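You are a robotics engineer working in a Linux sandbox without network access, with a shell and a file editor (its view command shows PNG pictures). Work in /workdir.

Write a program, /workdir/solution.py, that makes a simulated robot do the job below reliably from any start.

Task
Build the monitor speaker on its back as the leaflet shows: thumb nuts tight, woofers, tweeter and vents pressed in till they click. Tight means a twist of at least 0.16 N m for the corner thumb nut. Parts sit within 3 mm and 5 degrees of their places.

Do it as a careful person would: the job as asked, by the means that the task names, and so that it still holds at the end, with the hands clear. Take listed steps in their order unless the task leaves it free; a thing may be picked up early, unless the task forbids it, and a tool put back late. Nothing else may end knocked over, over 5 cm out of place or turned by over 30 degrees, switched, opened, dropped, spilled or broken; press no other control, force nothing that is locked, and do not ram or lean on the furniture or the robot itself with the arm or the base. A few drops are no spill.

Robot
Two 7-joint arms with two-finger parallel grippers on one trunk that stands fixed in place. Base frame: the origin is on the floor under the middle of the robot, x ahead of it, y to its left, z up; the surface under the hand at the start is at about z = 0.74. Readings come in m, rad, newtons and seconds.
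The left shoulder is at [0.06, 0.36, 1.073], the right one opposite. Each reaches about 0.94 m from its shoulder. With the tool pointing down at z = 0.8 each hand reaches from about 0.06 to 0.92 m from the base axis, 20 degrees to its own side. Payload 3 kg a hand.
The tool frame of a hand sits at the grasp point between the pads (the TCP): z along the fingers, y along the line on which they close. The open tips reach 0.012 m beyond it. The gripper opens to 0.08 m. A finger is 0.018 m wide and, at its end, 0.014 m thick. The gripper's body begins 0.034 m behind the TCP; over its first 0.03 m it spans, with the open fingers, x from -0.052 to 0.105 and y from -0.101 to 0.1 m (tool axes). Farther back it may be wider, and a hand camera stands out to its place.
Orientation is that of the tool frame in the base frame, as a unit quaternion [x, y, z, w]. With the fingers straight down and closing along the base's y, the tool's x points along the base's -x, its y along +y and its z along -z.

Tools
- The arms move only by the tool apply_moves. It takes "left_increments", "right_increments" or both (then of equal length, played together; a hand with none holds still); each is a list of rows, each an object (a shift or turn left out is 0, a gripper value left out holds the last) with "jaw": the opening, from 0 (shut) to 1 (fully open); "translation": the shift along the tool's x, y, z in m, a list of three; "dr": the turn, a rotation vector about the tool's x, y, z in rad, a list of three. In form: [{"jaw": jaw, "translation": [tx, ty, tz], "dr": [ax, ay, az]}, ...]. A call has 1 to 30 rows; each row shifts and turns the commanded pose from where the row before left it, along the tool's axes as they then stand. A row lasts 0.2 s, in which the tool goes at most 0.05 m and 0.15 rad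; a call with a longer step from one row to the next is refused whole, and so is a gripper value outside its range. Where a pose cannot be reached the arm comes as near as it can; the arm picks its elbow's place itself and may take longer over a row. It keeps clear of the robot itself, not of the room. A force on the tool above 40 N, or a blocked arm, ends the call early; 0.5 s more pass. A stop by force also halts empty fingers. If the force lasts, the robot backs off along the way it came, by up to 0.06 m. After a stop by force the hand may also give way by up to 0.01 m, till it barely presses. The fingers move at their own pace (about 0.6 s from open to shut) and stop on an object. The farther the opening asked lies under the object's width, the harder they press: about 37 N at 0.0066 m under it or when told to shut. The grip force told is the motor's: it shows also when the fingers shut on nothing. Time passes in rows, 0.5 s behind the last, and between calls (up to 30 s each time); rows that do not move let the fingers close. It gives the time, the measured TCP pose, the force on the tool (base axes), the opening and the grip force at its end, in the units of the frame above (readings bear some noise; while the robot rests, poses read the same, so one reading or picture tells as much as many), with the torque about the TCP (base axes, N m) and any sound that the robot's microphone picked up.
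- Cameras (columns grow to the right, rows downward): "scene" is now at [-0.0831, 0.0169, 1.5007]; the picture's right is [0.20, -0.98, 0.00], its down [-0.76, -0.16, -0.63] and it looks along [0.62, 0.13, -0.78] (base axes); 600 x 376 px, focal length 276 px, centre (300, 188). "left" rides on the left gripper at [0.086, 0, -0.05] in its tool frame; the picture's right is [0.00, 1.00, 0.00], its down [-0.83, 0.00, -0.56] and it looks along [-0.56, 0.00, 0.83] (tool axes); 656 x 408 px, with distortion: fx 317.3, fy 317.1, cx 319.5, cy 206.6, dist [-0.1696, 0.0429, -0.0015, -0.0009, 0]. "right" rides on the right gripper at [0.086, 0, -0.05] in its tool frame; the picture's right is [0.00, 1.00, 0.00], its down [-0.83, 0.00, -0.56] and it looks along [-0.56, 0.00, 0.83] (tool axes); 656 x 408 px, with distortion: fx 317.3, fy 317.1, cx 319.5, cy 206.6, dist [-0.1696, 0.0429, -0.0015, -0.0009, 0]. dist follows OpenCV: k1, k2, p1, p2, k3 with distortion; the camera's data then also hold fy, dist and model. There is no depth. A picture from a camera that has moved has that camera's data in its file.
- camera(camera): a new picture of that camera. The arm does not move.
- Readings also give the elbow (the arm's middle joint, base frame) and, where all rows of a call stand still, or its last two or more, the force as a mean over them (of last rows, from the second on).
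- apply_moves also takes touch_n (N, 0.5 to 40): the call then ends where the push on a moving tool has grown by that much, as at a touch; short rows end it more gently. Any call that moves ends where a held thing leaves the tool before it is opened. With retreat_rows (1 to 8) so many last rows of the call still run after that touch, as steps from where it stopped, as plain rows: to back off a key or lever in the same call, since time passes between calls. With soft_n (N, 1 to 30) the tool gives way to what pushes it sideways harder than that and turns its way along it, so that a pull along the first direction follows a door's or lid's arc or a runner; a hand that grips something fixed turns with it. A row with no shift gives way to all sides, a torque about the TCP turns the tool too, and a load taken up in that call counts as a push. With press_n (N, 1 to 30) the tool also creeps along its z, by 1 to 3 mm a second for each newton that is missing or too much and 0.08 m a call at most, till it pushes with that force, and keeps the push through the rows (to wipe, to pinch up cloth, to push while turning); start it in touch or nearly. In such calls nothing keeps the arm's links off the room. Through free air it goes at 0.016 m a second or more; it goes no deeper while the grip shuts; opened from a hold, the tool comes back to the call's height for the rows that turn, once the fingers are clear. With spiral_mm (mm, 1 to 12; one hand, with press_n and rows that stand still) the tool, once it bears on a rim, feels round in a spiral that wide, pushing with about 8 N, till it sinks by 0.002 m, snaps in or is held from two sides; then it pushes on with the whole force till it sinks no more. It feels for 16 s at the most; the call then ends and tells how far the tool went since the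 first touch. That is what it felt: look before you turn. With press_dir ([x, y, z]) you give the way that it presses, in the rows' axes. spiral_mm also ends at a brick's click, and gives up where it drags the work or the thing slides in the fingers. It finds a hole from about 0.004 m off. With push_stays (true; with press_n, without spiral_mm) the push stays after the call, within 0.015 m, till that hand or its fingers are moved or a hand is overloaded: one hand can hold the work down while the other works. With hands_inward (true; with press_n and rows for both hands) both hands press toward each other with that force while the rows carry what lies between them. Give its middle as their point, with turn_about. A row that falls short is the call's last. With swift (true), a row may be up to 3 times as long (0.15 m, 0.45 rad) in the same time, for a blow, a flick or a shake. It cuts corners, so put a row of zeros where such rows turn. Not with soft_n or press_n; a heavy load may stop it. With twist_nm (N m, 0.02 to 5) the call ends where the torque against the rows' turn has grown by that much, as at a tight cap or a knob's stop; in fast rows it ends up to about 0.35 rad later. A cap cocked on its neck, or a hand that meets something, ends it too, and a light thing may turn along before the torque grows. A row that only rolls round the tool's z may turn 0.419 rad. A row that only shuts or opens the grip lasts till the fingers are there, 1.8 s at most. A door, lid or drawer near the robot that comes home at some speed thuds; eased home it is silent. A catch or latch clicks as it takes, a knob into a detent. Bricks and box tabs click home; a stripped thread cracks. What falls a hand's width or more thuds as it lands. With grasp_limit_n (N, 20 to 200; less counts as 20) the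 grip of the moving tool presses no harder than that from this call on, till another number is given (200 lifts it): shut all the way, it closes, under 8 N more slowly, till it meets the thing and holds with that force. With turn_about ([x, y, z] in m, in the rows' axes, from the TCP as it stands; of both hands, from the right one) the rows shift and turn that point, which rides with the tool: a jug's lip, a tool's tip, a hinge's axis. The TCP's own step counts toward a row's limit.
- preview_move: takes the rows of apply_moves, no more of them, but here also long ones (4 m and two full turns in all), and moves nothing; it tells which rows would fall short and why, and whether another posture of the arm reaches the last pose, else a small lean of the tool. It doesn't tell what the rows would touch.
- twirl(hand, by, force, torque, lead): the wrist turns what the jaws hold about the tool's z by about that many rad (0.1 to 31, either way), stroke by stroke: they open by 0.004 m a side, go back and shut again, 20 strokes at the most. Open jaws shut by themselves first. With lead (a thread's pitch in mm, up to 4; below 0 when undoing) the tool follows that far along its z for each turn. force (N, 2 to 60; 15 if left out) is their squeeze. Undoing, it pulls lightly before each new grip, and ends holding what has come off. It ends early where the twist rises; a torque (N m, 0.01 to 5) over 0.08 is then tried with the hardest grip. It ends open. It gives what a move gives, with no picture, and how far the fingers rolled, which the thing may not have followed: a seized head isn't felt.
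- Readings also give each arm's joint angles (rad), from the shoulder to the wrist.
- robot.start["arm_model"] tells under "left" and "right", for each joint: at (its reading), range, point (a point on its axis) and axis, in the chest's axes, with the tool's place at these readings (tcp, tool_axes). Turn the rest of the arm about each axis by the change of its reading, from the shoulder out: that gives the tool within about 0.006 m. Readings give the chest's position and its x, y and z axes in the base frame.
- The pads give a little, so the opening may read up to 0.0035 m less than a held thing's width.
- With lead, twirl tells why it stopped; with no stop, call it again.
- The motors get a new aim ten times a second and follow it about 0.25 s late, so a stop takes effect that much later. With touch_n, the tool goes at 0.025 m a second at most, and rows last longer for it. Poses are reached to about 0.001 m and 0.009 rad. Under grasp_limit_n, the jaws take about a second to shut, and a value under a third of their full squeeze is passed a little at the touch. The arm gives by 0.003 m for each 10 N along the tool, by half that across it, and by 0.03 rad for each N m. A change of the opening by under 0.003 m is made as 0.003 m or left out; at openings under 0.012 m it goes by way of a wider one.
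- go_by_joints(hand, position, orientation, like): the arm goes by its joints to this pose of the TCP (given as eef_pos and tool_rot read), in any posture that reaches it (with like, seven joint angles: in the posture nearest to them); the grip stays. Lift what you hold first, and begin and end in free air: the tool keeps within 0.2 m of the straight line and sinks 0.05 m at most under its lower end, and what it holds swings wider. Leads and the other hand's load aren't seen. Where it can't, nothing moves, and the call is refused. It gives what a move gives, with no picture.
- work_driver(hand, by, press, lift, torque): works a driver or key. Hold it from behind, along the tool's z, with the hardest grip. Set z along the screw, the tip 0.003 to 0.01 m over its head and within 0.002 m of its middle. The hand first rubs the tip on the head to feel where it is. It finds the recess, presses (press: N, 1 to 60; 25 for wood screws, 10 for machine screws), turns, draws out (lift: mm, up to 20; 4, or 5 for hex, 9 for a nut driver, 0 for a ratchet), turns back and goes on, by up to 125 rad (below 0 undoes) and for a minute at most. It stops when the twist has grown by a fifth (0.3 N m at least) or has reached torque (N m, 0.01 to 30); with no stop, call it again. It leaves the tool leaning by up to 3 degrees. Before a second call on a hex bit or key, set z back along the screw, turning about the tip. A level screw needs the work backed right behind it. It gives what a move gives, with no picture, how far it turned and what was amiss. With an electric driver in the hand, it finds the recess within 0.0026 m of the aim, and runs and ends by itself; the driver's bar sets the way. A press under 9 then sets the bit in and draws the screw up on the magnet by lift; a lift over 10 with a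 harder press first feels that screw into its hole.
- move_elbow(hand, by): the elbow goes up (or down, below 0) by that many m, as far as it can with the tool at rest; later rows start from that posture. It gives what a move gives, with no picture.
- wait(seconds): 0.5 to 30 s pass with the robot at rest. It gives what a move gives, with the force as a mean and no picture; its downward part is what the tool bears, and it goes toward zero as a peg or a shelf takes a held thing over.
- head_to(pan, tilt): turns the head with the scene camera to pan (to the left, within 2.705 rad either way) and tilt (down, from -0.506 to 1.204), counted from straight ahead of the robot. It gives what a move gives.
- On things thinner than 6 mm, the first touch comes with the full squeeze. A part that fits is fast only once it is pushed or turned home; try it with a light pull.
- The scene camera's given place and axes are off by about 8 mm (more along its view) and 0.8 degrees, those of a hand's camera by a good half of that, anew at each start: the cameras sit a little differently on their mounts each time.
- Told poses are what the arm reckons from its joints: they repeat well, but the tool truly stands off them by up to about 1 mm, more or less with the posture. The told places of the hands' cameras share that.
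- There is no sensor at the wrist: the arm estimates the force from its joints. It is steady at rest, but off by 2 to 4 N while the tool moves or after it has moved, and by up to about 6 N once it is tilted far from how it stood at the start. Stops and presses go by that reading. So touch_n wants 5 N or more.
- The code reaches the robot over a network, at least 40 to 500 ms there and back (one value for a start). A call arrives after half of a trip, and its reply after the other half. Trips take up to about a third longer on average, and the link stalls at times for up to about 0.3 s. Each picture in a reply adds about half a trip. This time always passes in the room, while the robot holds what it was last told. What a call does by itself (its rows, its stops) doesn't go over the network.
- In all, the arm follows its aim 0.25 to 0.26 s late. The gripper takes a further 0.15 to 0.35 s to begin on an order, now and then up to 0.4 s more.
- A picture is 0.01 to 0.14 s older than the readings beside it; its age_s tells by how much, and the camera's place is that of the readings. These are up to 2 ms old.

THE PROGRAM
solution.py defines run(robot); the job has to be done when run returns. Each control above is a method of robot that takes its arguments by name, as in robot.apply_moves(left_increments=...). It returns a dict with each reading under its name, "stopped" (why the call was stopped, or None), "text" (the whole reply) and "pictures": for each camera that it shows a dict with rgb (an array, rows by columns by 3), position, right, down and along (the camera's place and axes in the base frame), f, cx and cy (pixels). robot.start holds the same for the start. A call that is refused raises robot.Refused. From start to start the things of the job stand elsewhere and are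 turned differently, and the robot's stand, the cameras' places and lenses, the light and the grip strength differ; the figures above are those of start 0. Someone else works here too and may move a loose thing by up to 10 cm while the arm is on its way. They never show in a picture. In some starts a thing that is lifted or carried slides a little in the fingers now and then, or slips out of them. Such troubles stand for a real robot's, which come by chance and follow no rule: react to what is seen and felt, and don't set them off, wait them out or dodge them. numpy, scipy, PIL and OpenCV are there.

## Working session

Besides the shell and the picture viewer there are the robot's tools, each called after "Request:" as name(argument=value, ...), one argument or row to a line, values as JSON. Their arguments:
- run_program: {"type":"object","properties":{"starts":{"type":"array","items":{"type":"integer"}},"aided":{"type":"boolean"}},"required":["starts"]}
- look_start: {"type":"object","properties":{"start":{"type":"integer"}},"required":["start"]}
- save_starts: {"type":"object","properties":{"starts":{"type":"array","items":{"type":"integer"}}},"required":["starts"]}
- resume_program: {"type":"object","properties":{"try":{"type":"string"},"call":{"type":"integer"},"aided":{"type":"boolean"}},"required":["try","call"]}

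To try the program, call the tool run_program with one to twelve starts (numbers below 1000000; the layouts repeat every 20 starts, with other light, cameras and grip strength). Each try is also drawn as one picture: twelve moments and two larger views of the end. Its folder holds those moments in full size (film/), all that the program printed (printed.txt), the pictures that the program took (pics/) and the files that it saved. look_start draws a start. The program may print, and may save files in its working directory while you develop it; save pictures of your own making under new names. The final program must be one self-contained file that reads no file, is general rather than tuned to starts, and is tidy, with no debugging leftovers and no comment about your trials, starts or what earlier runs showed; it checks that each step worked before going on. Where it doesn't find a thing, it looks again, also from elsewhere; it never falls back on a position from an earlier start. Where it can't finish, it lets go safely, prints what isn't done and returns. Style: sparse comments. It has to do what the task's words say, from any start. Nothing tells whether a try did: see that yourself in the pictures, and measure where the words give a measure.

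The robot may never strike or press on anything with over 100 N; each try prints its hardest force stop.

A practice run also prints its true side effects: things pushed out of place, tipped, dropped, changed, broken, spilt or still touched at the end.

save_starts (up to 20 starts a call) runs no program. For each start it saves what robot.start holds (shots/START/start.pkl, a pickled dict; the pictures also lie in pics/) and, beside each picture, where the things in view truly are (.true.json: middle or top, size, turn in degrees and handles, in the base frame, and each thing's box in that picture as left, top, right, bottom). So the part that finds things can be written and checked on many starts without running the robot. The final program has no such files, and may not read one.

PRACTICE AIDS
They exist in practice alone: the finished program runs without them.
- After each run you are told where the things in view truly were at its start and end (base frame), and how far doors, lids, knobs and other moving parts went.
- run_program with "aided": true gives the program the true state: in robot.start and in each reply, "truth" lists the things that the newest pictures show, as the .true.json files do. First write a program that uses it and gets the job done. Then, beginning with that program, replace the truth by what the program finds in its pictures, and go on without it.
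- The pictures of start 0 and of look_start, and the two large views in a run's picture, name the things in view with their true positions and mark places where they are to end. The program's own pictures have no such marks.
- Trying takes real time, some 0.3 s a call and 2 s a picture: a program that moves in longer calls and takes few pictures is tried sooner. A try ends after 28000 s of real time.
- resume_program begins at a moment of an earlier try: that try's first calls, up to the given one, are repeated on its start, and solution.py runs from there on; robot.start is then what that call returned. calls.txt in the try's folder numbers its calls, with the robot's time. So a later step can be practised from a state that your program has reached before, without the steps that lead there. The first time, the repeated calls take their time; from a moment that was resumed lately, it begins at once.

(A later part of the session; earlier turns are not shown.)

```bash
cd /workdir && cat src/f_bench.py src/e_arm.py
```

```text
# ---------------------------------------------------------------- the table and what lies on it

SAFE = 0.93
SURVEY = ((0.43, 0.36, 1.03), (0.62, 0.36, 1.0), (0.62, 0.09, 1.0), (0.43, 0.09, 1.03))


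def overlook(x, y, z):
    return upright([x, y, z], 0, [0, 15 * DEG, 0])


class Bench:
    """Keeps track of the things on the table, and moves the hands safely among them."""

    def __init__(self, robot):
        readings = dict(robot.start)
        self.arms = [Arm(robot, readings, side) for side in ('left', 'right')]
        self.speaker = self.rack = self.leaflet = None
        self.loose, self.filled, self.faults = [], [], []
        self.clutter = self.room = np.zeros((0, 3))

    def other(self, arm):
        return self.arms[arm is self.arms[0]]

    def things(self, *but):
        return [t for t in (self.speaker, self.rack, self.leaflet, *self.loose) if t and t not in but]

    def solids(self, *but):
        return [solid for thing in self.things(*but) for solid in thing.body]

    def points(self, *but):
        return np.vstack([apply(thing.T, thing.part.points) for thing in self.things(*but)])

    def racked(self):
        return [t for t in self.loose if t.slot is not None and all(t is not arm.load for arm in self.arms)
                and norm(offset(self.rack.T @ t.slot, t.T)) < 0.01]

    # ---- moving

    def clearance(self, T, gap, points):
        """The least distance from the hand at T to those of the points that are not below its fingertips."""
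        hand = HAND_BODY + fingers(gap)
        middles, halves = np.array([s.T[:3, 3] for s in hand]), np.array([s.half for s in hand])
        bottom = (apply(T, middles)[:, 2] - halves @ np.abs(T[2, :3])).min()
        if bottom < TABLE + 1 * MM:
            return 0.0
        points = apply(inv(T), points[points[:, 2] > bottom - 0.5 * MM])
        points = points[(np.abs(points) < [0.15, 0.15, 0.3]).all(1)]
        outside = np.maximum(np.abs(points[:, None] - middles) - halves, 0)
        return np.sqrt((outside ** 2).sum(-1).min(initial=0.045 ** 2))

    def cost(self, arm, T, gap, points):
        strain = arm.strain(T)
        clear = self.clearance(T, gap, points) if strain < np.inf else 0
        if clear < 2.5 * MM:
            return np.inf
        return strain + 5 * ramp(clear, 25 * MM, 0) ** 2 + 4 * ramp(self.clearance(T, gap, self.clutter), 8 * MM, 0)

    def travel(self, arm, goal, opening=None, alone=True):
        """Goes up, across and gently down. Near the leaflet it draws back before it turns."""
        if alone:
            self.park(self.other(arm))
        route = [raised(T, max(0, SAFE - T[2, 3])) for T in (arm.aim, goal)]
        if self.leaflet:
            leaflet = apply(self.leaflet.T, LEAFLET.points)
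            reach = arm.load.part.radius + 0.03 if arm.load else 0
            for T in arm.path(*route, 0.045)[:-1]:
                if self.clearance(T, 0.08, leaflet) < 20 * MM or self.leaflet.solids[0].distance(T[:3, 3]) < reach:
                    back = self.leaflet.p[0] - max(0.07, reach - 0.04)
                    route[1:1] = [shifted(T, [min(0, back - T[0, 3]), 0, 0]) for T in route]
                    break
        for T in route:
            if norm(offset(arm.aim, T)) > 1 * MM:
                arm.go(T, opening=opening if T is route[-1] else None)
        if goal[2, 3] < SAFE or (opening and abs(arm.gap - opening) > 2 * MM):
            arm.go(goal, opening=opening, touch_n=12)

    def park(self, arm):
        if norm(offset(arm.aim, arm.home)) > 0.02:
            self.travel(arm, arm.home, alone=False)

    # ---- looking

    def look_round(self, shift=(0, 0)):
        views = []
        for arm in self.arms:
            for x, y, z in SURVEY:
                self.travel(arm, overlook(x + shift[0], arm.sign * y + shift[1], z), None if arm.load else 0.08)
                views.append((arm, arm.look()))
            if arm.white is None:
                arm.white = np.median([view.white for _, view in views[-len(SURVEY):]], 0)
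        return views

    def begin(self):
        """Finds the baffle, learns on it how the hand cameras sit, and then finds everything else."""
        for shift in ((0, 0), (-0.05, 0.04), (-0.08, -0.04)):
            views = self.look_round(shift)
            matches = Plan([view for _, view in views]).matches(BAFFLE, 1)
            if matches and all(self.calibrate(arm, matches[0][1]) for arm in self.arms[::-1]):
                return self.study(views)
        raise Trouble('the front baffle was not found')

    def calibrate(self, arm, T):
        middle, views = T[:2, 3], []
        azimuth = np.arctan2(*(middle - arm.shoulder)[::-1])
        for turn, z, back in ((45, 0.97, 0.03), (-25, 0.89, 0), (-95, 0.96, 0.03), (-165, 0.89, 0)):
            yaw = azimuth + arm.sign * turn * DEG
            goal = upright([*middle, z] - rz(yaw) @ [back, 0, 0], yaw)
            arm.go(goal) if views else self.travel(arm, goal)
            views.append(arm.look())
        for radius, turn in ((0.018, 4 * DEG), (0.004, 0)):
            fits = []
            for view in views:
                tries = (locate(view, BAFFLE, raised(T, z * MM), radius, turn, FREE) for z in (0, -8, 8))
                fits += islice((found for found in tries if found.share > 0.8), 1)
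            if len(fits) < 3:
                return False
            lens_fix, T, error = calibrate(fits)
            for view in views:
                view.T = view.told @ lens_fix
        if error < 0.5:
            arm.lens_fix = lens_fix
        return error < 0.5

    def study(self, views):
        """Finds afresh everything that is not in a hand."""
        for arm, view in views:
            view.T, view.white = view.told @ arm.lens_fix, arm.white
        views, racked = [view for _, view in views], self.racked()
        self.loose = [arm.load for arm in self.arms if arm.load]
        if not self.leaflet:
            self.leaflet = next((Thing(LEAFLET, T) for score, T in Plan(views).matches(LEAFLET, 1) if score > 0.6), None)
        for T in Plan(views, self.solids(self.speaker, self.rack)).find(Speaker(self.filled)):
            self.speaker = Thing(Speaker(self.filled), self.same_way(T, self.speaker))
        if not self.rack:
            racked = [Thing(part, None, slot) for part, slot in zip([LONG_BOARD] * 2 + [SHORT_BOARD] * 2, Rack.slots)]
        rack = Rack([(board.part, board.slot) for board in racked])
        for T in Plan(views, self.solids(self.rack)).find(rack):
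            self.rack = Thing(rack, T)
        if self.rack:
            self.loose += [Thing(board.part, self.rack.T @ board.slot, board.slot) for board in racked]
        for part in (BAFFLE, WOOFER, CROSSOVER, PAD, TWEETER, LYING_VENT, NUT):
            count = sum(seat.part.name == part.name and seat not in self.filled for seat in SEATS)
            count -= sum(thing.part.name == part.name for thing in self.loose)
            if count > 0:
                self.loose += [Thing(part, T) for T in Plan(views, self.solids()).find(part, count)]
        self.clutter, self.room = Plan(views, self.solids()).clutter()

    def survey(self):
        self.study(self.look_round(np.random.uniform([-0.07, -0.05], [0, 0.05])))

    @staticmethod
    def same_way(T, thing):
        """The frame looks the same from both ends: this keeps the end that was its front."""
        return T @ spot(yaw=180) if thing and T[:3, 0] @ thing.T[:3, 0] < 0 else T

    def sight(self, view, thing):
        """Whether the view shows the thing about where it was; if so, its place is corrected."""
        inside = self.racked() if thing in self.racked() else []
        if inside:
            thing = self.rack
            thing.part = Rack([(board.part, board.slot) for board in inside])
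        T, freedom = thing.T, ON_TABLE
        if thing is self.speaker:
            T, freedom = shifted(T, (TABLE - T[2, 3]) * UP), (20, 20, 1, 0, 0, 20)
        turn, solids = 2.5 * DEG, self.solids(thing, *inside)
        if len(thing.part.turns) == 1:
            turn, freedom = 0, (20, 20, 0, 0, 0, 0)
        found = locate(view, thing.part, T, 6 * MM, turn, freedom, solids)
        seen = found.shows(thing.part)
        if found.share < thing.part.least + 0.12:
            wide = locate(view, thing.part, T, 18 * MM, 4 * turn, freedom, solids)
            unmoved = norm(offset(found.T, wide.T)[:3]) < 1 * MM and norm(offset(found.T, T)[:3]) < 3 * MM
            found = wide if wide.share > found.share + 0.05 else found
            seen = found.shows(thing.part, 0.65 if unmoved else 1)
        if seen:
            thing.T = found.T
            for board in inside:
                board.T = thing.T @ board.slot
        return seen

    def look_for(self, arm, thing):
        """Seeks a thing that is not where it was: first round that place, then over the whole table."""
        inside = self.racked() if thing in self.racked() else []
        thing, views = self.rack if inside else thing, []
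        for side in (-0.06, 0.06):
            goal = overlook(np.clip(thing.p[0] - 0.03, 0.36, 0.62), np.clip(thing.p[1] + side, -0.5, 0.5), 1.0)
            if arm.strain(goal) < np.inf:
                self.travel(arm, goal)
                views.append(arm.look())
        half = [0.15 + thing.part.radius] * 2
        found = Plan(views, self.solids(thing, *inside), thing.p[:2], half).find(thing.part) if views else []
        if not found:
            return self.survey()
        thing.T = self.same_way(found[0], thing) if thing is self.speaker else found[0]
        for board in inside:
            board.T = thing.T @ board.slot

    def measure_load(self, arm, view, least):
        """Corrects how the load sits in the fingers, if enough of its edges agree."""
        load = arm.load
        found = locate_held(view, load.part.as_held(arm.grip, arm.gap), load.T, arm.pose, load.part.in_hand)
        if found.share > least and found.count >= 10:
            load.T, arm.grip = found.T, arm.grip.at(inv(found.T) @ arm.pose)

    # ---- taking and leaving

    def pick(self, arm, thing, grip):
        """Takes the thing, or else finds out where it has gone."""
        self.travel(arm, raised(thing.T @ grip.T, thing.part.hover * MM), grip.opening)
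        if not self.sight(arm.look(), thing):
            self.look_for(arm, thing)
            return False
        goal = thing.T @ grip.T
        arm.settle(raised(goal, 20 * MM))
        if arm.lower(goal, 8) > 3 * MM:
            raise Trouble(f'the fingers met something on their way to the {thing.part.name}')
        arm.take(thing, grip)
        arm.rise(30 * MM)
        return True

    def free_place(self, arm, thing, grip, suits=lambda T: True):
        """The nearest free place on the table where this hand can set the thing down."""
        part, points = thing.part, self.points(thing)
        spots = self.room[(self.room[:, 2] > part.radius + 0.012) & between(self.room[:, 0], 0.3, 0.7), :2]
        for xy in sorted(spots, key=lambda xy: norm(xy - thing.p[:2])):
            poses = [flat(*xy, TABLE, yaw * DEG) @ part.rest for yaw in range(0, 360, 30)]
            if np.hypot(*(points[:, :2] - xy).T).min() < part.radius + 0.03:
                continue
            for T in sorted(poses, key=lambda T: arm.strain(T @ grip.T)):
                if self.cost(arm, T @ grip.T, grip.opening, points) < 4 and suits(T):
                    return T

    def set_down(self, arm, T):
        goal = T @ arm.grip.T
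        self.travel(arm, raised(goal, 30 * MM))
        arm.settle(raised(goal, 22 * MM))
        arm.lower(raised(goal, -1.5 * MM))
        arm.release().T = T
        arm.rise(40 * MM)


# ---------------------------------------------------------------- arms

class Trouble(Exception):
    """A step went wrong."""


def upright(p, yaw, lean=(0, 0, 0)):
    """Tool pose with the fingers down, turned by yaw and then leaned (base axes)."""
    return pose(p, rot(lean) @ rz(yaw) @ DOWN)


def yaw_and_lean(T):
    axis = np.cross(-UP, T[:3, 2])
    lean = unit(axis) * np.arctan2(norm(axis), -T[2, 2])
    return yaw_of(rot(-lean) @ T[:3, :3] @ DOWN), lean


def rows_through(poses):
    steps = [offset(a, b) for a, b in zip(poses, poses[1:])]
    return [{'translation': step[:3].tolist(), 'dr': step[3:].tolist()} for step in steps]


def rolling(angle):
    n = int(abs(angle) / 0.41) + 1
    return [{'dr': [0, 0, angle / n]}] * n


def swaying(sway, n, grow=1.0):
    """Small offsets of the tool that sweep the play of a part over its seat, from and to rest."""
    k = np.arange(1, n + 1)
    size = grow * np.minimum(1, np.minimum(k, n - k) / 3)
    periods = (6.5, 6.5, 10) if sway[0] == sway[1] else (11, 6, 8.5)
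    x, y, turn = (size * a * np.sin(2 * np.pi * k / period + phase)
                  for a, period, phase in zip(sway, periods, (np.pi / 2, 0, 0)))
    return [spot(*values) for values in zip(x, y, 0 * k, turn)]


class Arm:
    REACH, INNER, WRIST, TOOL = 0.775, 0.305, 150 * DEG, 0.24

    def __init__(self, robot, readings, side):
        self.robot, self.readings, self.side = robot, readings, side
        self.sign = 1 if side == 'left' else -1
        self.shoulder = np.array([0.06, 0.36 * self.sign])
        self.home = upright([0.3, 0.6 * self.sign, 1.05], 0)
        self.lens_fix, self.white = np.eye(4), None
        self.aim = self.pose
        self.load = self.grip = None
        self.clicks, self.unreached = 0, []

    def read(self, name):
        return self.readings[f'{self.side}_{name}']

    @property
    def pose(self):
        return pose(self.read('eef_pos'), Rotation.from_quat(self.read('tool_rot')).as_matrix())

    @property
    def gap(self):
        return self.read('finger_gap')

    @property
    def hand(self):
        return [solid.moved(self.pose) for solid in HAND_BODY + fingers(self.gap)]

    def over(self, goal):
        return self.pose[2, 3] - goal[2, 3]

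    def holds(self, grip):
        if self.read('finger_force') <= 1.5:
            self.readings.update(self.robot.wait(seconds=0.5), stopped=self.readings['stopped'])
        return 3 * MM < self.gap < grip.width + 3 * MM and self.read('finger_force') > 1.5

    def call(self, control, **arguments):
        try:
            reply = getattr(self.robot, control)(**arguments)
        except self.robot.Refused as refusal:
            raise Trouble(f'{control} was refused: {refusal}')
        self.readings.update(reply)
        self.clicks += 'snap' in reply['text']
        if self.load:
            self.load.T = self.pose @ inv(self.grip.T)
            if not self.holds(self.grip):
                lost, self.load, self.aim = self.load, None, self.pose
                lost.T = flat(*lost.p[:2], TABLE, yaw_of(lost.T)) @ lost.part.rest
                raise Trouble(f'the {lost.part.name} slipped out of the fingers')
        return reply

    def play(self, rows, **options):
        return self.call('apply_moves', **{self.side + '_increments': rows}, **options)

    def look(self):
        picture = self.call('camera', camera=self.side)['pictures'][self.side]
        view = View(picture, self.lens_fix, self.pose, self.gap, self.white)
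        view.carried = self.load.body if self.load else []
        return view

    def wrist_point(self, T):
        return T[:2, 3] - self.TOOL * T[:2, 2]

    def stretch(self, T):
        return norm(self.wrist_point(T) - self.shoulder) + 0.09 * tilt_of(T) ** 2

    def wrist(self, p, yaw):
        """The last joint's turn away from the middle of its range."""
        d = p[:2] - self.shoulder
        return wrap(yaw - np.arctan2(d[1], d[0]) + self.sign * 45 * DEG)

    def strain(self, T):
        """Small where the pose is easy for the arm, infinite where it is out of reach."""
        stretch, wrist = self.stretch(T), abs(self.wrist(T[:3, 3], yaw_and_lean(T)[0]))
        if not self.INNER < stretch < self.REACH or wrist > self.WRIST or self.wrist_point(T)[0] < 0.2:
            return np.inf
        if any(norm(T[:2, 3] - U[:2, 3]) < 0.02 and norm(offset(T, U)[3:]) < 0.5 for U in self.unreached):
            return np.inf
        return (wrist / self.WRIST) ** 2 + ramp(stretch, 0.68, self.REACH) + ramp(stretch, 0.34, self.INNER)

    def path(self, start, goal, step):
        """Poses from start to goal that keep off the shoulder and turn the way that the wrist allows."""
        (yaw0, lean0), (yaw1, lean1) = yaw_and_lean(start), yaw_and_lean(goal)
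        p0, p1 = start[:3, 3], goal[:3, 3]
        turn = wrap(yaw1 - yaw0)
        if abs(turn) > 0.3 or norm(p1 - p0) > 0.05:
            swing = wrap(self.wrist(p0, 0) - self.wrist(p1, 0))
            turn = self.wrist(p1, yaw1) - self.wrist(p0, yaw0) + swing
        angle = abs(turn) + norm(lean1 - lean0)
        n = int(np.ceil(max(norm(p1 - p0) / step, angle / min(0.14, 10 * step), 1)))
        poses = [upright(p0 + t * (p1 - p0), yaw0 + t * turn, lean0 + t * (lean1 - lean0))
                 for t in np.linspace(0, 1, n + 1)]
        spokes = [self.wrist_point(T) - self.shoulder for T in poses]
        least = min(self.INNER, norm(spokes[0]), norm(spokes[-1]))
        poses = [shifted(T, [*unit(d) * max(0, least - norm(d)), 0]) for T, d in zip(poses, spokes)]
        if any(norm(offset(a, b)[:3]) > 0.049 for a, b in zip(poses, poses[1:])):
            return self.path(start, goal, 0.8 * step)
        return poses[1:]

    def move(self, *goals, step=0.045, opening=None, **options):
        """Goes through the goals, and tells whether it got there without a stop."""
        poses = [self.aim]
        for goal in goals:
            poses += self.path(poses[-1], goal, step)
        rows = rows_through(poses)
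        if opening is not None:
            rows[0]['jaw'] = min(opening / 0.08, 1)
        for i in range(0, len(rows), 30):
            stopped = self.play(rows[i:i + 30], **options)['stopped']
            if stopped:
                break
        off = offset(poses[-1], self.pose)
        arrived = not stopped and norm(off[:3]) < 5 * MM and norm(off[3:]) < 0.03
        self.aim = poses[-1] if arrived else self.pose
        return arrived

    def go(self, goal, **options):
        """The force reading is rough while the arm moves, so one stop is not yet an obstacle."""
        if not self.move(goal, **options) and not self.move(goal, **{**options, 'touch_n': 9}):
            self.unreached += [] if self.readings['stopped'] else [goal]
            raise Trouble(f'the {self.side} arm did not get where it was sent')

    def rise(self, height):
        self.go(raised(self.aim, height), step=0.015)

    def settle(self, goal):
        """Goes to the goal and works off what the joints' friction leaves of the way."""
        self.go(goal, touch_n=12)
        for _ in range(3):
            off = offset(goal, self.pose)
            if norm(off[:2]) < 0.45 * MM and abs(off[5]) < 0.004:
                break
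            self.aim = nudge(goal, off / 2)
            self.go(goal)

    def lower(self, goal, force=7):
        """Goes down onto the goal, or until it touches. Gives the height that is left."""
        for _ in range(3):
            before = self.over(goal)
            self.move(goal, step=0.005, touch_n=force)
            if not 2.5 * MM < self.over(goal) < before - 1 * MM:
                break
        return self.over(goal)

    def press(self, force, offsets, **options):
        reply = self.play(rows_through([np.eye(4), *offsets]), press_n=force, **options)
        self.aim = self.pose
        return reply

    def roll(self, angle, before=(), **options):
        """Turns about the fingers' axis, clockwise from above, after the rows given."""
        self.play([*before, *rolling(angle), {}, {}], **options)
        self.aim = nudge(self.aim, [0, 0, 0, 0, 0, angle])

    def stroke(self, angle, force):
        """Opens, turns back by the angle, grips again and turns on with a slight push."""
        self.aim = nudge(self.aim, [0, 0, 0, 0, 0, -angle])
        self.roll(angle, [{'jaw': 0.38}, {'translation': [0, 0, -1 * MM]}, *rolling(-angle), {'jaw': 0},
                          {'translation': [0, 0, 1 * MM]}], grasp_limit_n=force)

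    def meets_twist(self, torque):
        """Whether what is between the fingers resists a turn with that torque."""
        reply = self.call('twirl', hand=self.side, by=0.6, force=40, torque=torque)
        self.aim = self.pose
        return 'rose to the torque' in reply['text']

    def jaw(self, opening, **options):
        if self.play([{'jaw': min(opening / 0.08, 1)}], **options)['stopped']:
            self.aim = self.pose

    def take(self, thing, grip):
        x, _, z = offset(thing.T @ grip.T, self.pose)[:3]
        self.jaw(grip.width - 13 * MM if thing.part.soft else 0, grasp_limit_n=200)
        if not self.holds(grip):
            self.jaw(grip.opening)
            raise Trouble(f'the fingers missed the {thing.part.name}')
        self.load, self.grip = thing, grip.at(nudge(grip.T, [x, 0, z, 0, 0, 0]))

    def release(self):
        thing, self.load = self.load, None
        self.jaw(self.grip.width + 10 * MM)
        return thing
```

```bash
cd /workdir && cat src/c_parts.py src/d_find.py
```

```text
# ---------------------------------------------------------------- parts

CORNERS = [(a, b) for a in (-1, 1) for b in (-1, 1)]
BAFFLE_REST = TABLE + 23 * MM
FLOOR, POST_TOP, STUD_TOP, FACE = 14, 84, 105, 93
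GREEN = np.array([1, -0.4, 0.3])
YELLOW = np.array([-0.8, -0.2, 0.3])
ORANGE = np.array([-1, 0, 0.5])


def spot(x=0, y=0, z=0, yaw=0):
    """A pose from millimetres and degrees."""
    return flat(x * MM, y * MM, z * MM, yaw * DEG)


class Grip:
    """Where the tool sits on a part, how wide the part is there, how wide the fingers come, and how poor it is."""

    def __init__(self, T, width, opening, cost=0):
        self.T, self.width, self.opening, self.cost = T, width * MM, opening * MM, cost

    def at(self, T):
        return Grip(T, self.width / MM, self.opening / MM, self.cost)


def from_above(width, opening, z, yaws=range(0, 360, 15), x=0, frame=np.eye(4), cost=0):
    return [Grip(frame @ spot(x, 0, z, yaw) @ pose(R=DOWN), width, opening, cost) for yaw in yaws]


def top_edges(solid, eye, colour, crease, spacing):
    edges = box_edges(solid, eye, colour, crease, spacing)
    return edges[edges[:, 2] > solid.T[2, 3] + solid.half[2] - 1e-5]


def beyond(x, y, half_x, half_y):
    return np.maximum(np.abs(x) - half_x, np.abs(y) - half_y)


def between(value, low, high):
    return (low <= value) & (value <= high)


class Part:
    """Sizes are in mm about the middle of the part's underside.

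    Its signs pair regions, seen from above at its level, with the tints that they have or lack.
    It meets its seat when it is rim above it, and is swayed (mm, mm, degrees) to find the way in.
    Its spare grips only serve to move it out of a tight place."""
    rest, turns, least = spot(), range(0, 180, 10), 0.7
    symmetry, hover, spare = (0, 180), 45, []
    soft = False
    in_hand = (4, 1, 4, 1, 6, 2)

    @property
    def body(self):
        return self.solids

    @cached_property
    def points(self):
        return np.vstack([solid.surface() for solid in self.body])

    def as_held(self, grip, gap):
        return self

    def let_go(self, grip):
        """How far over its seat the part may be when the fingers open, the best first."""
        return [0.0]


class Round(Part):
    turns, symmetry = [0], range(0, 360, 15)
    in_hand = (4, 0.5, 4, 1, 6, 0)
    sway = (1, 1, 0)


class Frame(Part):
    name, radius, least = 'speaker frame', 0.13, 0.48
    base = box(-114.7, 114.7, -59.7, 59.7, 0, FLOOR)
    posts = [piece for a, b in CORNERS for piece in (
        box(a * 99.5, a * 108.5, b * 44.4, b * 54.5, FLOOR, POST_TOP),
        box(a * 94.4, a * 100.5, b * 39.3, b * 45.4, FLOOR, POST_TOP),
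        box(a * 94.4, a * 99, b * 52.7, b * 54.5, FLOOR, POST_TOP),
        box(a * 107.7, a * 109.5, b * 39.3, b * 44, FLOOR, POST_TOP))]
    studs = [drum(2.85, POST_TOP, STUD_TOP - 0.5, 104 * a, 49 * b) for a, b in CORNERS]
    pins = [drum(2.4, FLOOR, 21.4, 17 * a, 28 * a) for a in (-1, 1)]
    ridges = [ridge for a, b in CORNERS for ridge in (
        box(63 * a - 17.7, 63 * a + 17.7, 31.6 * b - 1.95, 31.6 * b + 1.95, FLOOR, 18),
        box(63 * a + 28 * b - 1.95, 63 * a + 28 * b + 1.95, -17.7, 17.7, FLOOR, 18))]
    solids = posts + studs
    body = [base] + studs + [box(a * 94, a * 110, b * 39, b * 55, FLOOR, POST_TOP) for a, b in CORNERS]
    level, turns = FLOOR, range(0, 180, 5)

    def signs(self, x, y):
        out = beyond(x, y, 115, 60)
        return [(out < -20, 'slate', True), (between(out, -12, 0), 'slate', True),
                (between(out, 2, 14), 'slate', False)]

    def edges(self, eye):
        return np.vstack([box_edges(self.base, eye, DARK, spacing=6)]
                         + [box_edges(ridge, eye, DARK, spacing=8) for ridge in self.ridges]
                         + [drum_edges(pin, eye, LIGHT, n=12) for pin in self.pins]
                         + [drum_edges(stud, eye, ANY, n=10) for stud in self.studs]
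                         + [top_edges(post, eye, ANY, ANY, 3) for post in self.posts]
                         + [box_edges(post, eye, ANY, spacing=7) for post in self.posts])


class Crossover(Part):
    name, radius, level = 'crossover board', 0.045, 2
    solids = [box(-25, 25, -36, 36, 0, 1.5), drum(11.4, 0, 20.3), drum(13.4, 18.3, 20.3),
              drum(4.8, 0, 11.8, -13, 26), drum(4.8, 0, 11.8, 13, -26)]
    grips = from_above(26, 44, 22, (90, 270)) + from_above(26, 44, 25, (0, 180))
    spare = from_above(26, 44, 25, cost=1)
    rim, sway = 7.5, (0.9, 0.9, 1)

    def signs(self, x, y):
        out, r = beyond(x, y, 25, 36), np.hypot(x, y)
        return [((out < 0) & (r > 18), 'green', True), (r < 10, 'green', False),
                (between(out, 2, 10), 'green', False)]

    def edges(self, eye):
        coil = ring(13.4, 20.3, np.array([-0.5, 1, 0]))
        return np.vstack([box_edges(self.solids[0], eye, GREEN, spacing=3), coil[coil[:, 6:8] @ eye[:2] < 0]]
                         + [ring(2.75, 1.5, -GREEN, 17 * a, 28 * a, 12) for a in (-1, 1)]
                         + [drum_edges(cap, eye, YELLOW, n=12) for cap in self.solids[3:]])


class Pad(Part):
    name, radius, level, least = 'damping pad', 0.037, 28, 0.6
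    grips = [grip for z, cost in ((19, 0), (24, 2)) for grip in
             from_above(48, 68, z, (90, 270), cost=cost) + from_above(56, 76, z, (0, 180), cost=cost)]
    spare = [grip for a in (-12, 12, -24, 24) for grip in
             from_above(52, 76, 26, (90 + a, 270 + a), cost=abs(a) / 12)
             + from_above(60, 80, 26, (a, 180 + a), cost=abs(a) / 12)]
    soft, in_hand = True, (3, 0.3, 2, 0.3, 4, 0.5)

    def __init__(self, x=24, y=28):
        self.block = box(-x, x, -y, y, 0, 30)
        self.solids = [box(2 - x, x - 2, 2 - y, y - 2, 2, 28)]

    @property
    def body(self):
        return [self.block]

    def as_held(self, grip, gap):
        half = gap / 2 / MM
        return Pad(x=half) if abs(grip.T[0, 1]) > 0.7 else Pad(y=half)

    def signs(self, x, y):
        out = beyond(x, y, 24, 28)
        return [(out < -10, 'felt', True), (between(out, -8, 0), 'felt', True),
                (between(out, 2, 10), 'felt', False), (between(out, 12, 22), 'felt', False)]

    def edges(self, eye):
        return box_edges(self.block, eye, ANY, spacing=3, rounding=4)


class Board(Part):
    grips, hover = from_above(6, 24, 65, (0, 180)), 115
    rim, sway, in_hand = 70, (0.4, 1.2, 0.3), (8, 0.2, 8, 0.1, 8, 0.1)

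    def __init__(self, name, half):
        self.name, self.radius = name, half * MM
        self.solids = [box(-half, half, -3, 3, 0, 70)]

    def let_go(self, grip):
        return np.arange(0, 40, 6) * MM

    def edges(self, eye):
        return box_edges(self.solids[0], eye, ANY, ANY, 3, 1)


class Rack(Part):
    """With the boards that stand in its slots."""
    name, radius, level, turns, least = 'board rack', 0.12, 26, range(0, 180, 5), 0.5
    slots = [spot(0, 45, 8), spot(0, 0, 8), spot(-58, -45, 8), spot(58, -45, 8)]
    body = [box(-105, 105, -59.5, 59.5, 0, 26)]

    def __init__(self, boards):
        self.solids = ([box(-105, 105, -59.5, 59.5, 0, 8)]
                       + [box(-105, 105, y + 3.8 * s, y + 11.4 * s, 8, 25.5) for y in (-45, 0, 45) for s in (-1, 1)]
                       + [board.solids[0].moved(slot) for board, slot in boards])

    def signs(self, x, y):
        out = beyond(x, y, 105, 60)
        return [(out < -20, 'wood', True), (between(out, -12, 0), 'wood', True),
                (between(out, 4, 30), 'wood', False)]

    def edges(self, eye):
        return np.vstack([box_edges(solid, eye, ANY, ANY, 8) for solid in self.solids])


class Leaflet(Part):
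    """It leans back from its front edge."""
    name, radius, level, turns = 'leaflet', 0.22, 0, range(-4, 5)
    solids = [box(-4, 2, -218, 218, 0, 310).moved(pose(R=rot([0, 26 * DEG, 0]))), box(0, 250, -250, 250, 0, 2)]

    def signs(self, x, y):
        return [(beyond(x, y, 2, 208) < 0, 'step', True), (beyond(x - 50, y, 35, 200) < 0, 'print', True),
                (beyond(x, np.abs(y) - 230, 2, 16) < 0, 'step', False)]


class Baffle(Part):
    """Its origin is in its face. It is held by the web between two of its holes."""
    name, radius, level, turns, rest = 'front baffle', 0.13, 23, range(0, 180, 5), spot(z=23)
    solids = [box(-115, 115, -60, 60, -9, 0)]
    grips, hover = from_above(26, 36, 3, (90, 270), 25.5) + from_above(26, 36, 3, (90, 270), -25.5), 110
    rim, sway, in_hand = 21, (1, 1, 0.3), (4, 2, 4, 2, 6, 4)

    def signs(self, x, y):
        out, r = beyond(x, y, 115, 60), np.hypot(np.abs(x) - 62, y)
        return [((out < 0) & (r > 30) & (np.abs(x) > 20), 'cream', True), (r < 25, 'cream', False),
                (between(out, 2, 12), 'cream', False)]

    def edges(self, eye):
        return np.vstack([box_edges(self.solids[0], eye, LIGHT, spacing=8), ring(17.05, 0, DARK)]
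                         + [ring(3.55, 0, DARK, 104 * a, 49 * b, 12) for a, b in CORNERS]
                         + [ring(27.05, 0, DARK, x=62 * s, n=48) for s in (-1, 1)]
                         + [ring(11.57, 0, DARK, y=36 * s, n=24) for s in (-1, 1)])


class Nut(Round):
    name, radius, level, least = 'thumb nut', 0.012, 13.5, 0.62
    solids = [drum(11, 0, 13.2)]
    grips = from_above(22, 38, 15.5)
    rim, start, top = 10.5, 4.5, 13.2

    def signs(self, x, y):
        r = np.hypot(x, y)
        return [(r < 2.5, 'pit', True), (between(r, 5, 9), 'steel', True), (between(r, 18, 24), 'bare', True)]

    def edges(self, eye):
        rim = drum_edges(self.solids[0], eye, ANY, ANY)
        return np.vstack([rim[rim[:, 2] > 13 * MM], ring(3.25, 12.9, DARK, n=16)])


class Plug(Round):
    """It is set into its hole, and then pushed home on its flange by fingertips so far apart."""

    def let_go(self, grip):
        return [(self.rim + 13.5) * MM - grip.T[2, 3]]


class Tweeter(Plug):
    name, radius, level = 'tweeter', 0.018, 23
    solids = [drum(17.8, 16.2, 22.9), drum(13.5, 0, 16.2)]
    grips = from_above(35.5, 52, 25)
    rim, top, apart = 16.2, 23, 22

    def signs(self, x, y):
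        r = np.hypot(x, y)
        return [(between(r, 11, 17), 'black', True), (between(r, 20, 28), 'black', False)]

    def edges(self, eye):
        return drum_edges(self.solids[0], eye, DARK, n=40)


class Woofer(Plug):
    name, radius, level = 'woofer', 0.03, 36
    solids = [drum(29, 29.7, 36), drum(18, 0, 29.7)]
    grips = from_above(58, 76, 38)
    rim, top, apart = 29.7, 37.5, 48

    def signs(self, x, y):
        r = np.hypot(x, y)
        return [(between(r, 8, 19), 'wood', True), (between(r, 22, 28), 'black', True)]

    def edges(self, eye):
        return np.vstack([drum_edges(drum(29, 29.7, 37), eye, DARK, n=48), ring(20.63, 36.1, ORANGE, n=48)])


class Vent(Plug):
    name, radius = 'bass vent', 0.02
    solids = [drum(12.1, 30, 37.7), drum(8.2, 0, 30)]
    grips = from_above(24, 42, 39)
    rim, top, apart = 30, 38, 10

    def edges(self, eye):
        tube = drum_edges(self.solids[1], eye, DARK, n=24)
        edges = np.vstack([tube[tube[:, 2] < 29.9 * MM], drum_edges(self.solids[0], eye, DARK)])
        behind = edges[:, :3] + 3 * (edges[:, :3] - eye)
        return edges[~np.any([solid.hides(behind, eye, -0.8 * MM) for solid in self.solids], 0)]


class LyingVent(Vent):
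    """It is taken by its tube, such that the flange stays free for the other hand."""
    level, turns = 12, range(0, 360, 15)
    rest = pose([0, 0, 11 * MM], rot([0, 82.5 * DEG, 0])) @ spot(z=-19)
    grips = from_above(16, 34, 14.5, [0], -11, inv(rest))
    spare = from_above(44, 58, 14.5, range(0, 360, 90), 0, inv(rest), 0.5) + from_above(44, 58, 14.5, frame=inv(rest), cost=1.5)
    in_hand = (3, 0.5, 3, 0, 5, 2)

    def signs(self, x, y):
        out = np.minimum(beyond(x, y, 19, 8), beyond(x - 15, y, 4, 12))
        return [(out < 0, 'black', True), (between(out, 2, 6), 'black', False),
                (between(out, 8, 14), 'black', False)]


LEAFLET, FRAME, CROSSOVER, PAD, BAFFLE = Leaflet(), Frame(), Crossover(), Pad(), Baffle()
LONG_BOARD, SHORT_BOARD = Board('long side board', 98), Board('short side board', 43.5)
NUT, TWEETER, VENT, LYING_VENT, WOOFER = Nut(), Tweeter(), Vent(), LyingVent(), Woofer()


class Seat:
    """A part's place on the frame."""

    def __init__(self, part, *place):
        self.part, self.T = part, spot(*place)


STEPS = [[Seat(CROSSOVER, 0, 0, FLOOR)],
         [Seat(PAD, 63 * s, 0, FLOOR) for s in (-1, 1)],
         [Seat(LONG_BOARD, 0, 49 * s, FLOOR) for s in (-1, 1)],
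         [Seat(SHORT_BOARD, 104 * s, 0, FLOOR, 90) for s in (-1, 1)],
         [Seat(BAFFLE, 0, 0, FACE)],
         [Seat(NUT, 104 * a, 49 * b, FACE) for a, b in CORNERS],
         [Seat(TWEETER, 0, 0, FACE - TWEETER.rim)],
         [Seat(VENT, 0, 36 * s, FACE - VENT.rim) for s in (-1, 1)],
         [Seat(WOOFER, 62 * s, 0, FACE - WOOFER.rim) for s in (-1, 1)]]
SEATS = [seat for step in STEPS for seat in step]


class Speaker(Part):
    """The frame with the seats filled so far. Once the baffle is on, it is known by that."""
    name, radius, turns = FRAME.name, FRAME.radius, FRAME.turns

    def __init__(self, filled=()):
        self.filled = list(filled)
        self.closed = any(seat.part is BAFFLE for seat in filled)
        self.added = [solid.moved(seat.T) for seat in filled for solid in seat.part.solids]
        self.solids = FRAME.solids + self.added
        self.level, self.least = (FACE, 0.6) if self.closed else (FLOOR, FRAME.least)

    @property
    def body(self):
        return FRAME.body + self.added

    def signs(self, x, y):
        if self.closed:
            return BAFFLE.signs(x, y)
        if not self.filled:
            return FRAME.signs(x, y)
        floor = (beyond(x, y, 115, 60) < 0) & (beyond(np.abs(x) - 63, y, 28, 32) > 0)
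        return [CROSSOVER.signs(x, y)[0], (floor, 'bare', False), FRAME.signs(x, y)[2]]

    def edges(self, eye):
        if not self.closed:
            return FRAME.edges(eye)
        edges = BAFFLE.edges(eye - FACE * MM * UP)
        edges[:, 2] += FACE * MM
        for solid in self.added:
            if solid.round:
                edges = edges[solid.distance(edges[:, :3]) > 1.5 * MM]
        return edges


# ---------------------------------------------------------------- finding things

def ramp(value, zero, one):
    return np.clip((value - zero) / (one - zero), 0, 1)


class Thing:
    """A part and where it is. A board also has its slot in the rack."""

    def __init__(self, part, T, slot=None):
        self.part, self.T, self.slot = part, T, slot

    @property
    def p(self):
        return self.T[:3, 3]

    @property
    def body(self):
        return [solid.moved(self.T) for solid in self.part.body]

    @property
    def solids(self):
        return [solid.moved(self.T) for solid in self.part.solids]


class Plan:
    """Pictures merged into maps of the table from above, without what the solids cover."""
    CELL = 2 * MM

    def __init__(self, views, solids=(), middle=(0.6, 0), half=(0.4, 0.62)):
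        self.views, self.solids = views, list(solids)
        self.X, self.Y = np.meshgrid(*[m + np.arange(-h, h, self.CELL) for m, h in zip(middle, half)], indexing='ij')
        self.masks = [self.unblocked(view) for view in views]

    def unblocked(self, view):
        mask = np.ones(view.rgb.shape[:2], np.uint8)
        for solid in view.blockers + view.carried + self.solids:
            points = Solid(solid.T, solid.half + 3 * MM, solid.round).surface(0.015)
            uv = view.project(points[(points - view.eye) @ view.T[:3, 2] > 0.02])
            if len(uv) > 2:
                cv2.fillConvexPoly(mask, cv2.convexHull(np.round(uv).astype(np.int32)), 0)
        return mask

    def tints(self, level):
        """Which cells are seen at that height, and how far each of them has each tint."""
        points = np.dstack([self.X, self.Y, np.full(self.X.shape, TABLE + level * MM)])
        total, weights = np.zeros(points.shape), np.zeros(self.X.shape)
        for view, mask in zip(self.views, self.masks):
            uv = view.project(points)
            seen = view.inside(uv) & (sample(mask, uv, cv2.INTER_NEAREST) > 0)
            weight = seen / ((points - view.eye) ** 2).sum(-1) ** 5
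            total += sample(view.image(0.7), uv) * weight[..., None]
            weights += weight
        seen = weights > 0
        total[~seen], weights[~seen] = 1, 1
        r, g, b = np.log(np.maximum(total / weights[..., None], 0.02)).astype(np.float32).transpose(2, 0, 1)
        light, warm, green = (r + g + b) / 3, r - b, g - (r + b) / 2
        grey = ramp(np.abs(warm), 0.4, 0.2) * ramp(green, 0.25, 0.12)
        paper = cv2.blur(light + 2 * np.clip(warm, -0.2, 0.2), (5, 1))
        detail = cv2.blur(np.abs(light - cv2.GaussianBlur(light, (0, 0), 3)), (9, 9))
        return seen, {
            'step': ramp(np.roll(paper, -2, 0) - np.roll(paper, 2, 0), 0.02, 0.15),
            'print': ramp(detail, 0.015, 0.05),
            'slate': grey * ramp(light, -0.25, -0.45),
            'black': grey * ramp(light, -0.45, -0.75),
            'steel': grey * ramp(light, -0.6, -0.3) * ramp(warm, 0.15, 0.05),
            'bare': ramp(np.abs(warm), 0.2, 0.1) * ramp(np.abs(green), 0.2, 0.1)
            * ramp(light, -0.7, -0.5) * ramp(light, 0.45, 0.3),
            'pit': ramp(cv2.GaussianBlur(light, (0, 0), 2) - light, 0.03, 0.3),
            'felt': ramp(warm, 0.02, 0.09) * ramp(warm, 0.4, 0.3) * ramp(light, -0.25, -0.05),
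            'cream': ramp(warm, 0.04, 0.12) * ramp(warm, 0.5, 0.35) * ramp(light, -0.05, 0.15),
            'wood': ramp(warm, 0.1, 0.3) * ramp(green, 0.35, 0.2) * np.maximum(ramp(light, 0.1, -0.1), warm > 0.5),
            'green': ramp(green, 0.12, 0.28)}

    def matches(self, part, count):
        """The scores and poses at which the maps look most like the part, the best first."""
        seen, tints = self.tints(part.level)
        n = int((part.radius + 0.035) / self.CELL)
        a, b = np.mgrid[-n:n + 1, -n:n + 1] * self.CELL / MM
        best, best_turn = np.zeros(self.X.shape), np.zeros(self.X.shape)
        for turn in np.array(part.turns) * DEG:
            c, s, score = np.cos(turn), np.sin(turn), 1
            for region, tint, has in part.signs(c * a + s * b, c * b - s * a):
                found = np.where(seen, tints[tint] if has else 1 - tints[tint], 0.3 if has else 0.85)
                score = score * cv2.filter2D(found.astype(np.float32), -1, region / np.float32(region.sum()))
            best_turn[score > best] = turn
            best = np.maximum(best, score)
        matches, least = [], max(0.2, 0.45 * best.max())
        while len(matches) < count and best.max() > least:
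            i = np.unravel_index(best.argmax(), best.shape)
            matches.append((best[i], flat(self.X[i], self.Y[i], TABLE, best_turn[i]) @ part.rest))
            best[np.hypot(self.X - self.X[i], self.Y - self.Y[i]) < max(0.025, part.radius / 2)] = 0
        return matches

    def find(self, part, count=1):
        """The poses at which both the part's colours and its edges agree with the pictures."""
        found = []
        for score, T in self.matches(part, count + 2):
            halves = (0, 180) if isinstance(part, Rack) else (0,)
            best = max((self.confirm(part, T @ spot(yaw=a)) for a in halves), key=lambda f: f.share)
            if best.shows(part) and best.share * score ** 0.5 > 0.85 * part.least:
                found.append((best.share * score ** 0.5, best.T))
        poses = []
        for _, T in sorted(found, key=lambda f: -f[0]):
            if all(norm(T[:3, 3] - other[:3, 3]) > part.radius for other in poses):
                poses.append(T)
        return poses[:count]

    def confirm(self, part, T):
        def sight(view):
            return len(placed_edges(view, part, T, self.solids)[0]) / norm(view.eye - T[:3, 3]) ** 1.5

        views = sorted(self.views, key=sight, reverse=True)[:2]
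        turn = 1.2 * (part.turns[1] - part.turns[0]) * DEG if len(part.turns) > 1 else 0
        return max((locate(view, part, T, 0.005 + 0.12 * part.radius, turn, solids=self.solids) for view in views),
                   key=lambda f: f.share * f.count / (f.count + 15))

    def clutter(self):
        """Points on the tops of unknown things, and points of the table with the free room round each."""
        seen, tints = self.tints(12)
        other = cv2.morphologyEx((tints['bare'] < 0.5).astype(np.uint8), cv2.MORPH_OPEN, np.ones((3, 3))) > 0
        room = cv2.distanceTransform((seen & ~other).astype(np.uint8), cv2.DIST_L2, 5) * self.CELL
        tops = np.dstack([self.X, self.Y, np.full(self.X.shape, TABLE + 30 * MM)])
        return tops[::2, ::2][other[::2, ::2]], np.dstack([self.X, self.Y, room])[::10, ::10].reshape(-1, 3)
```

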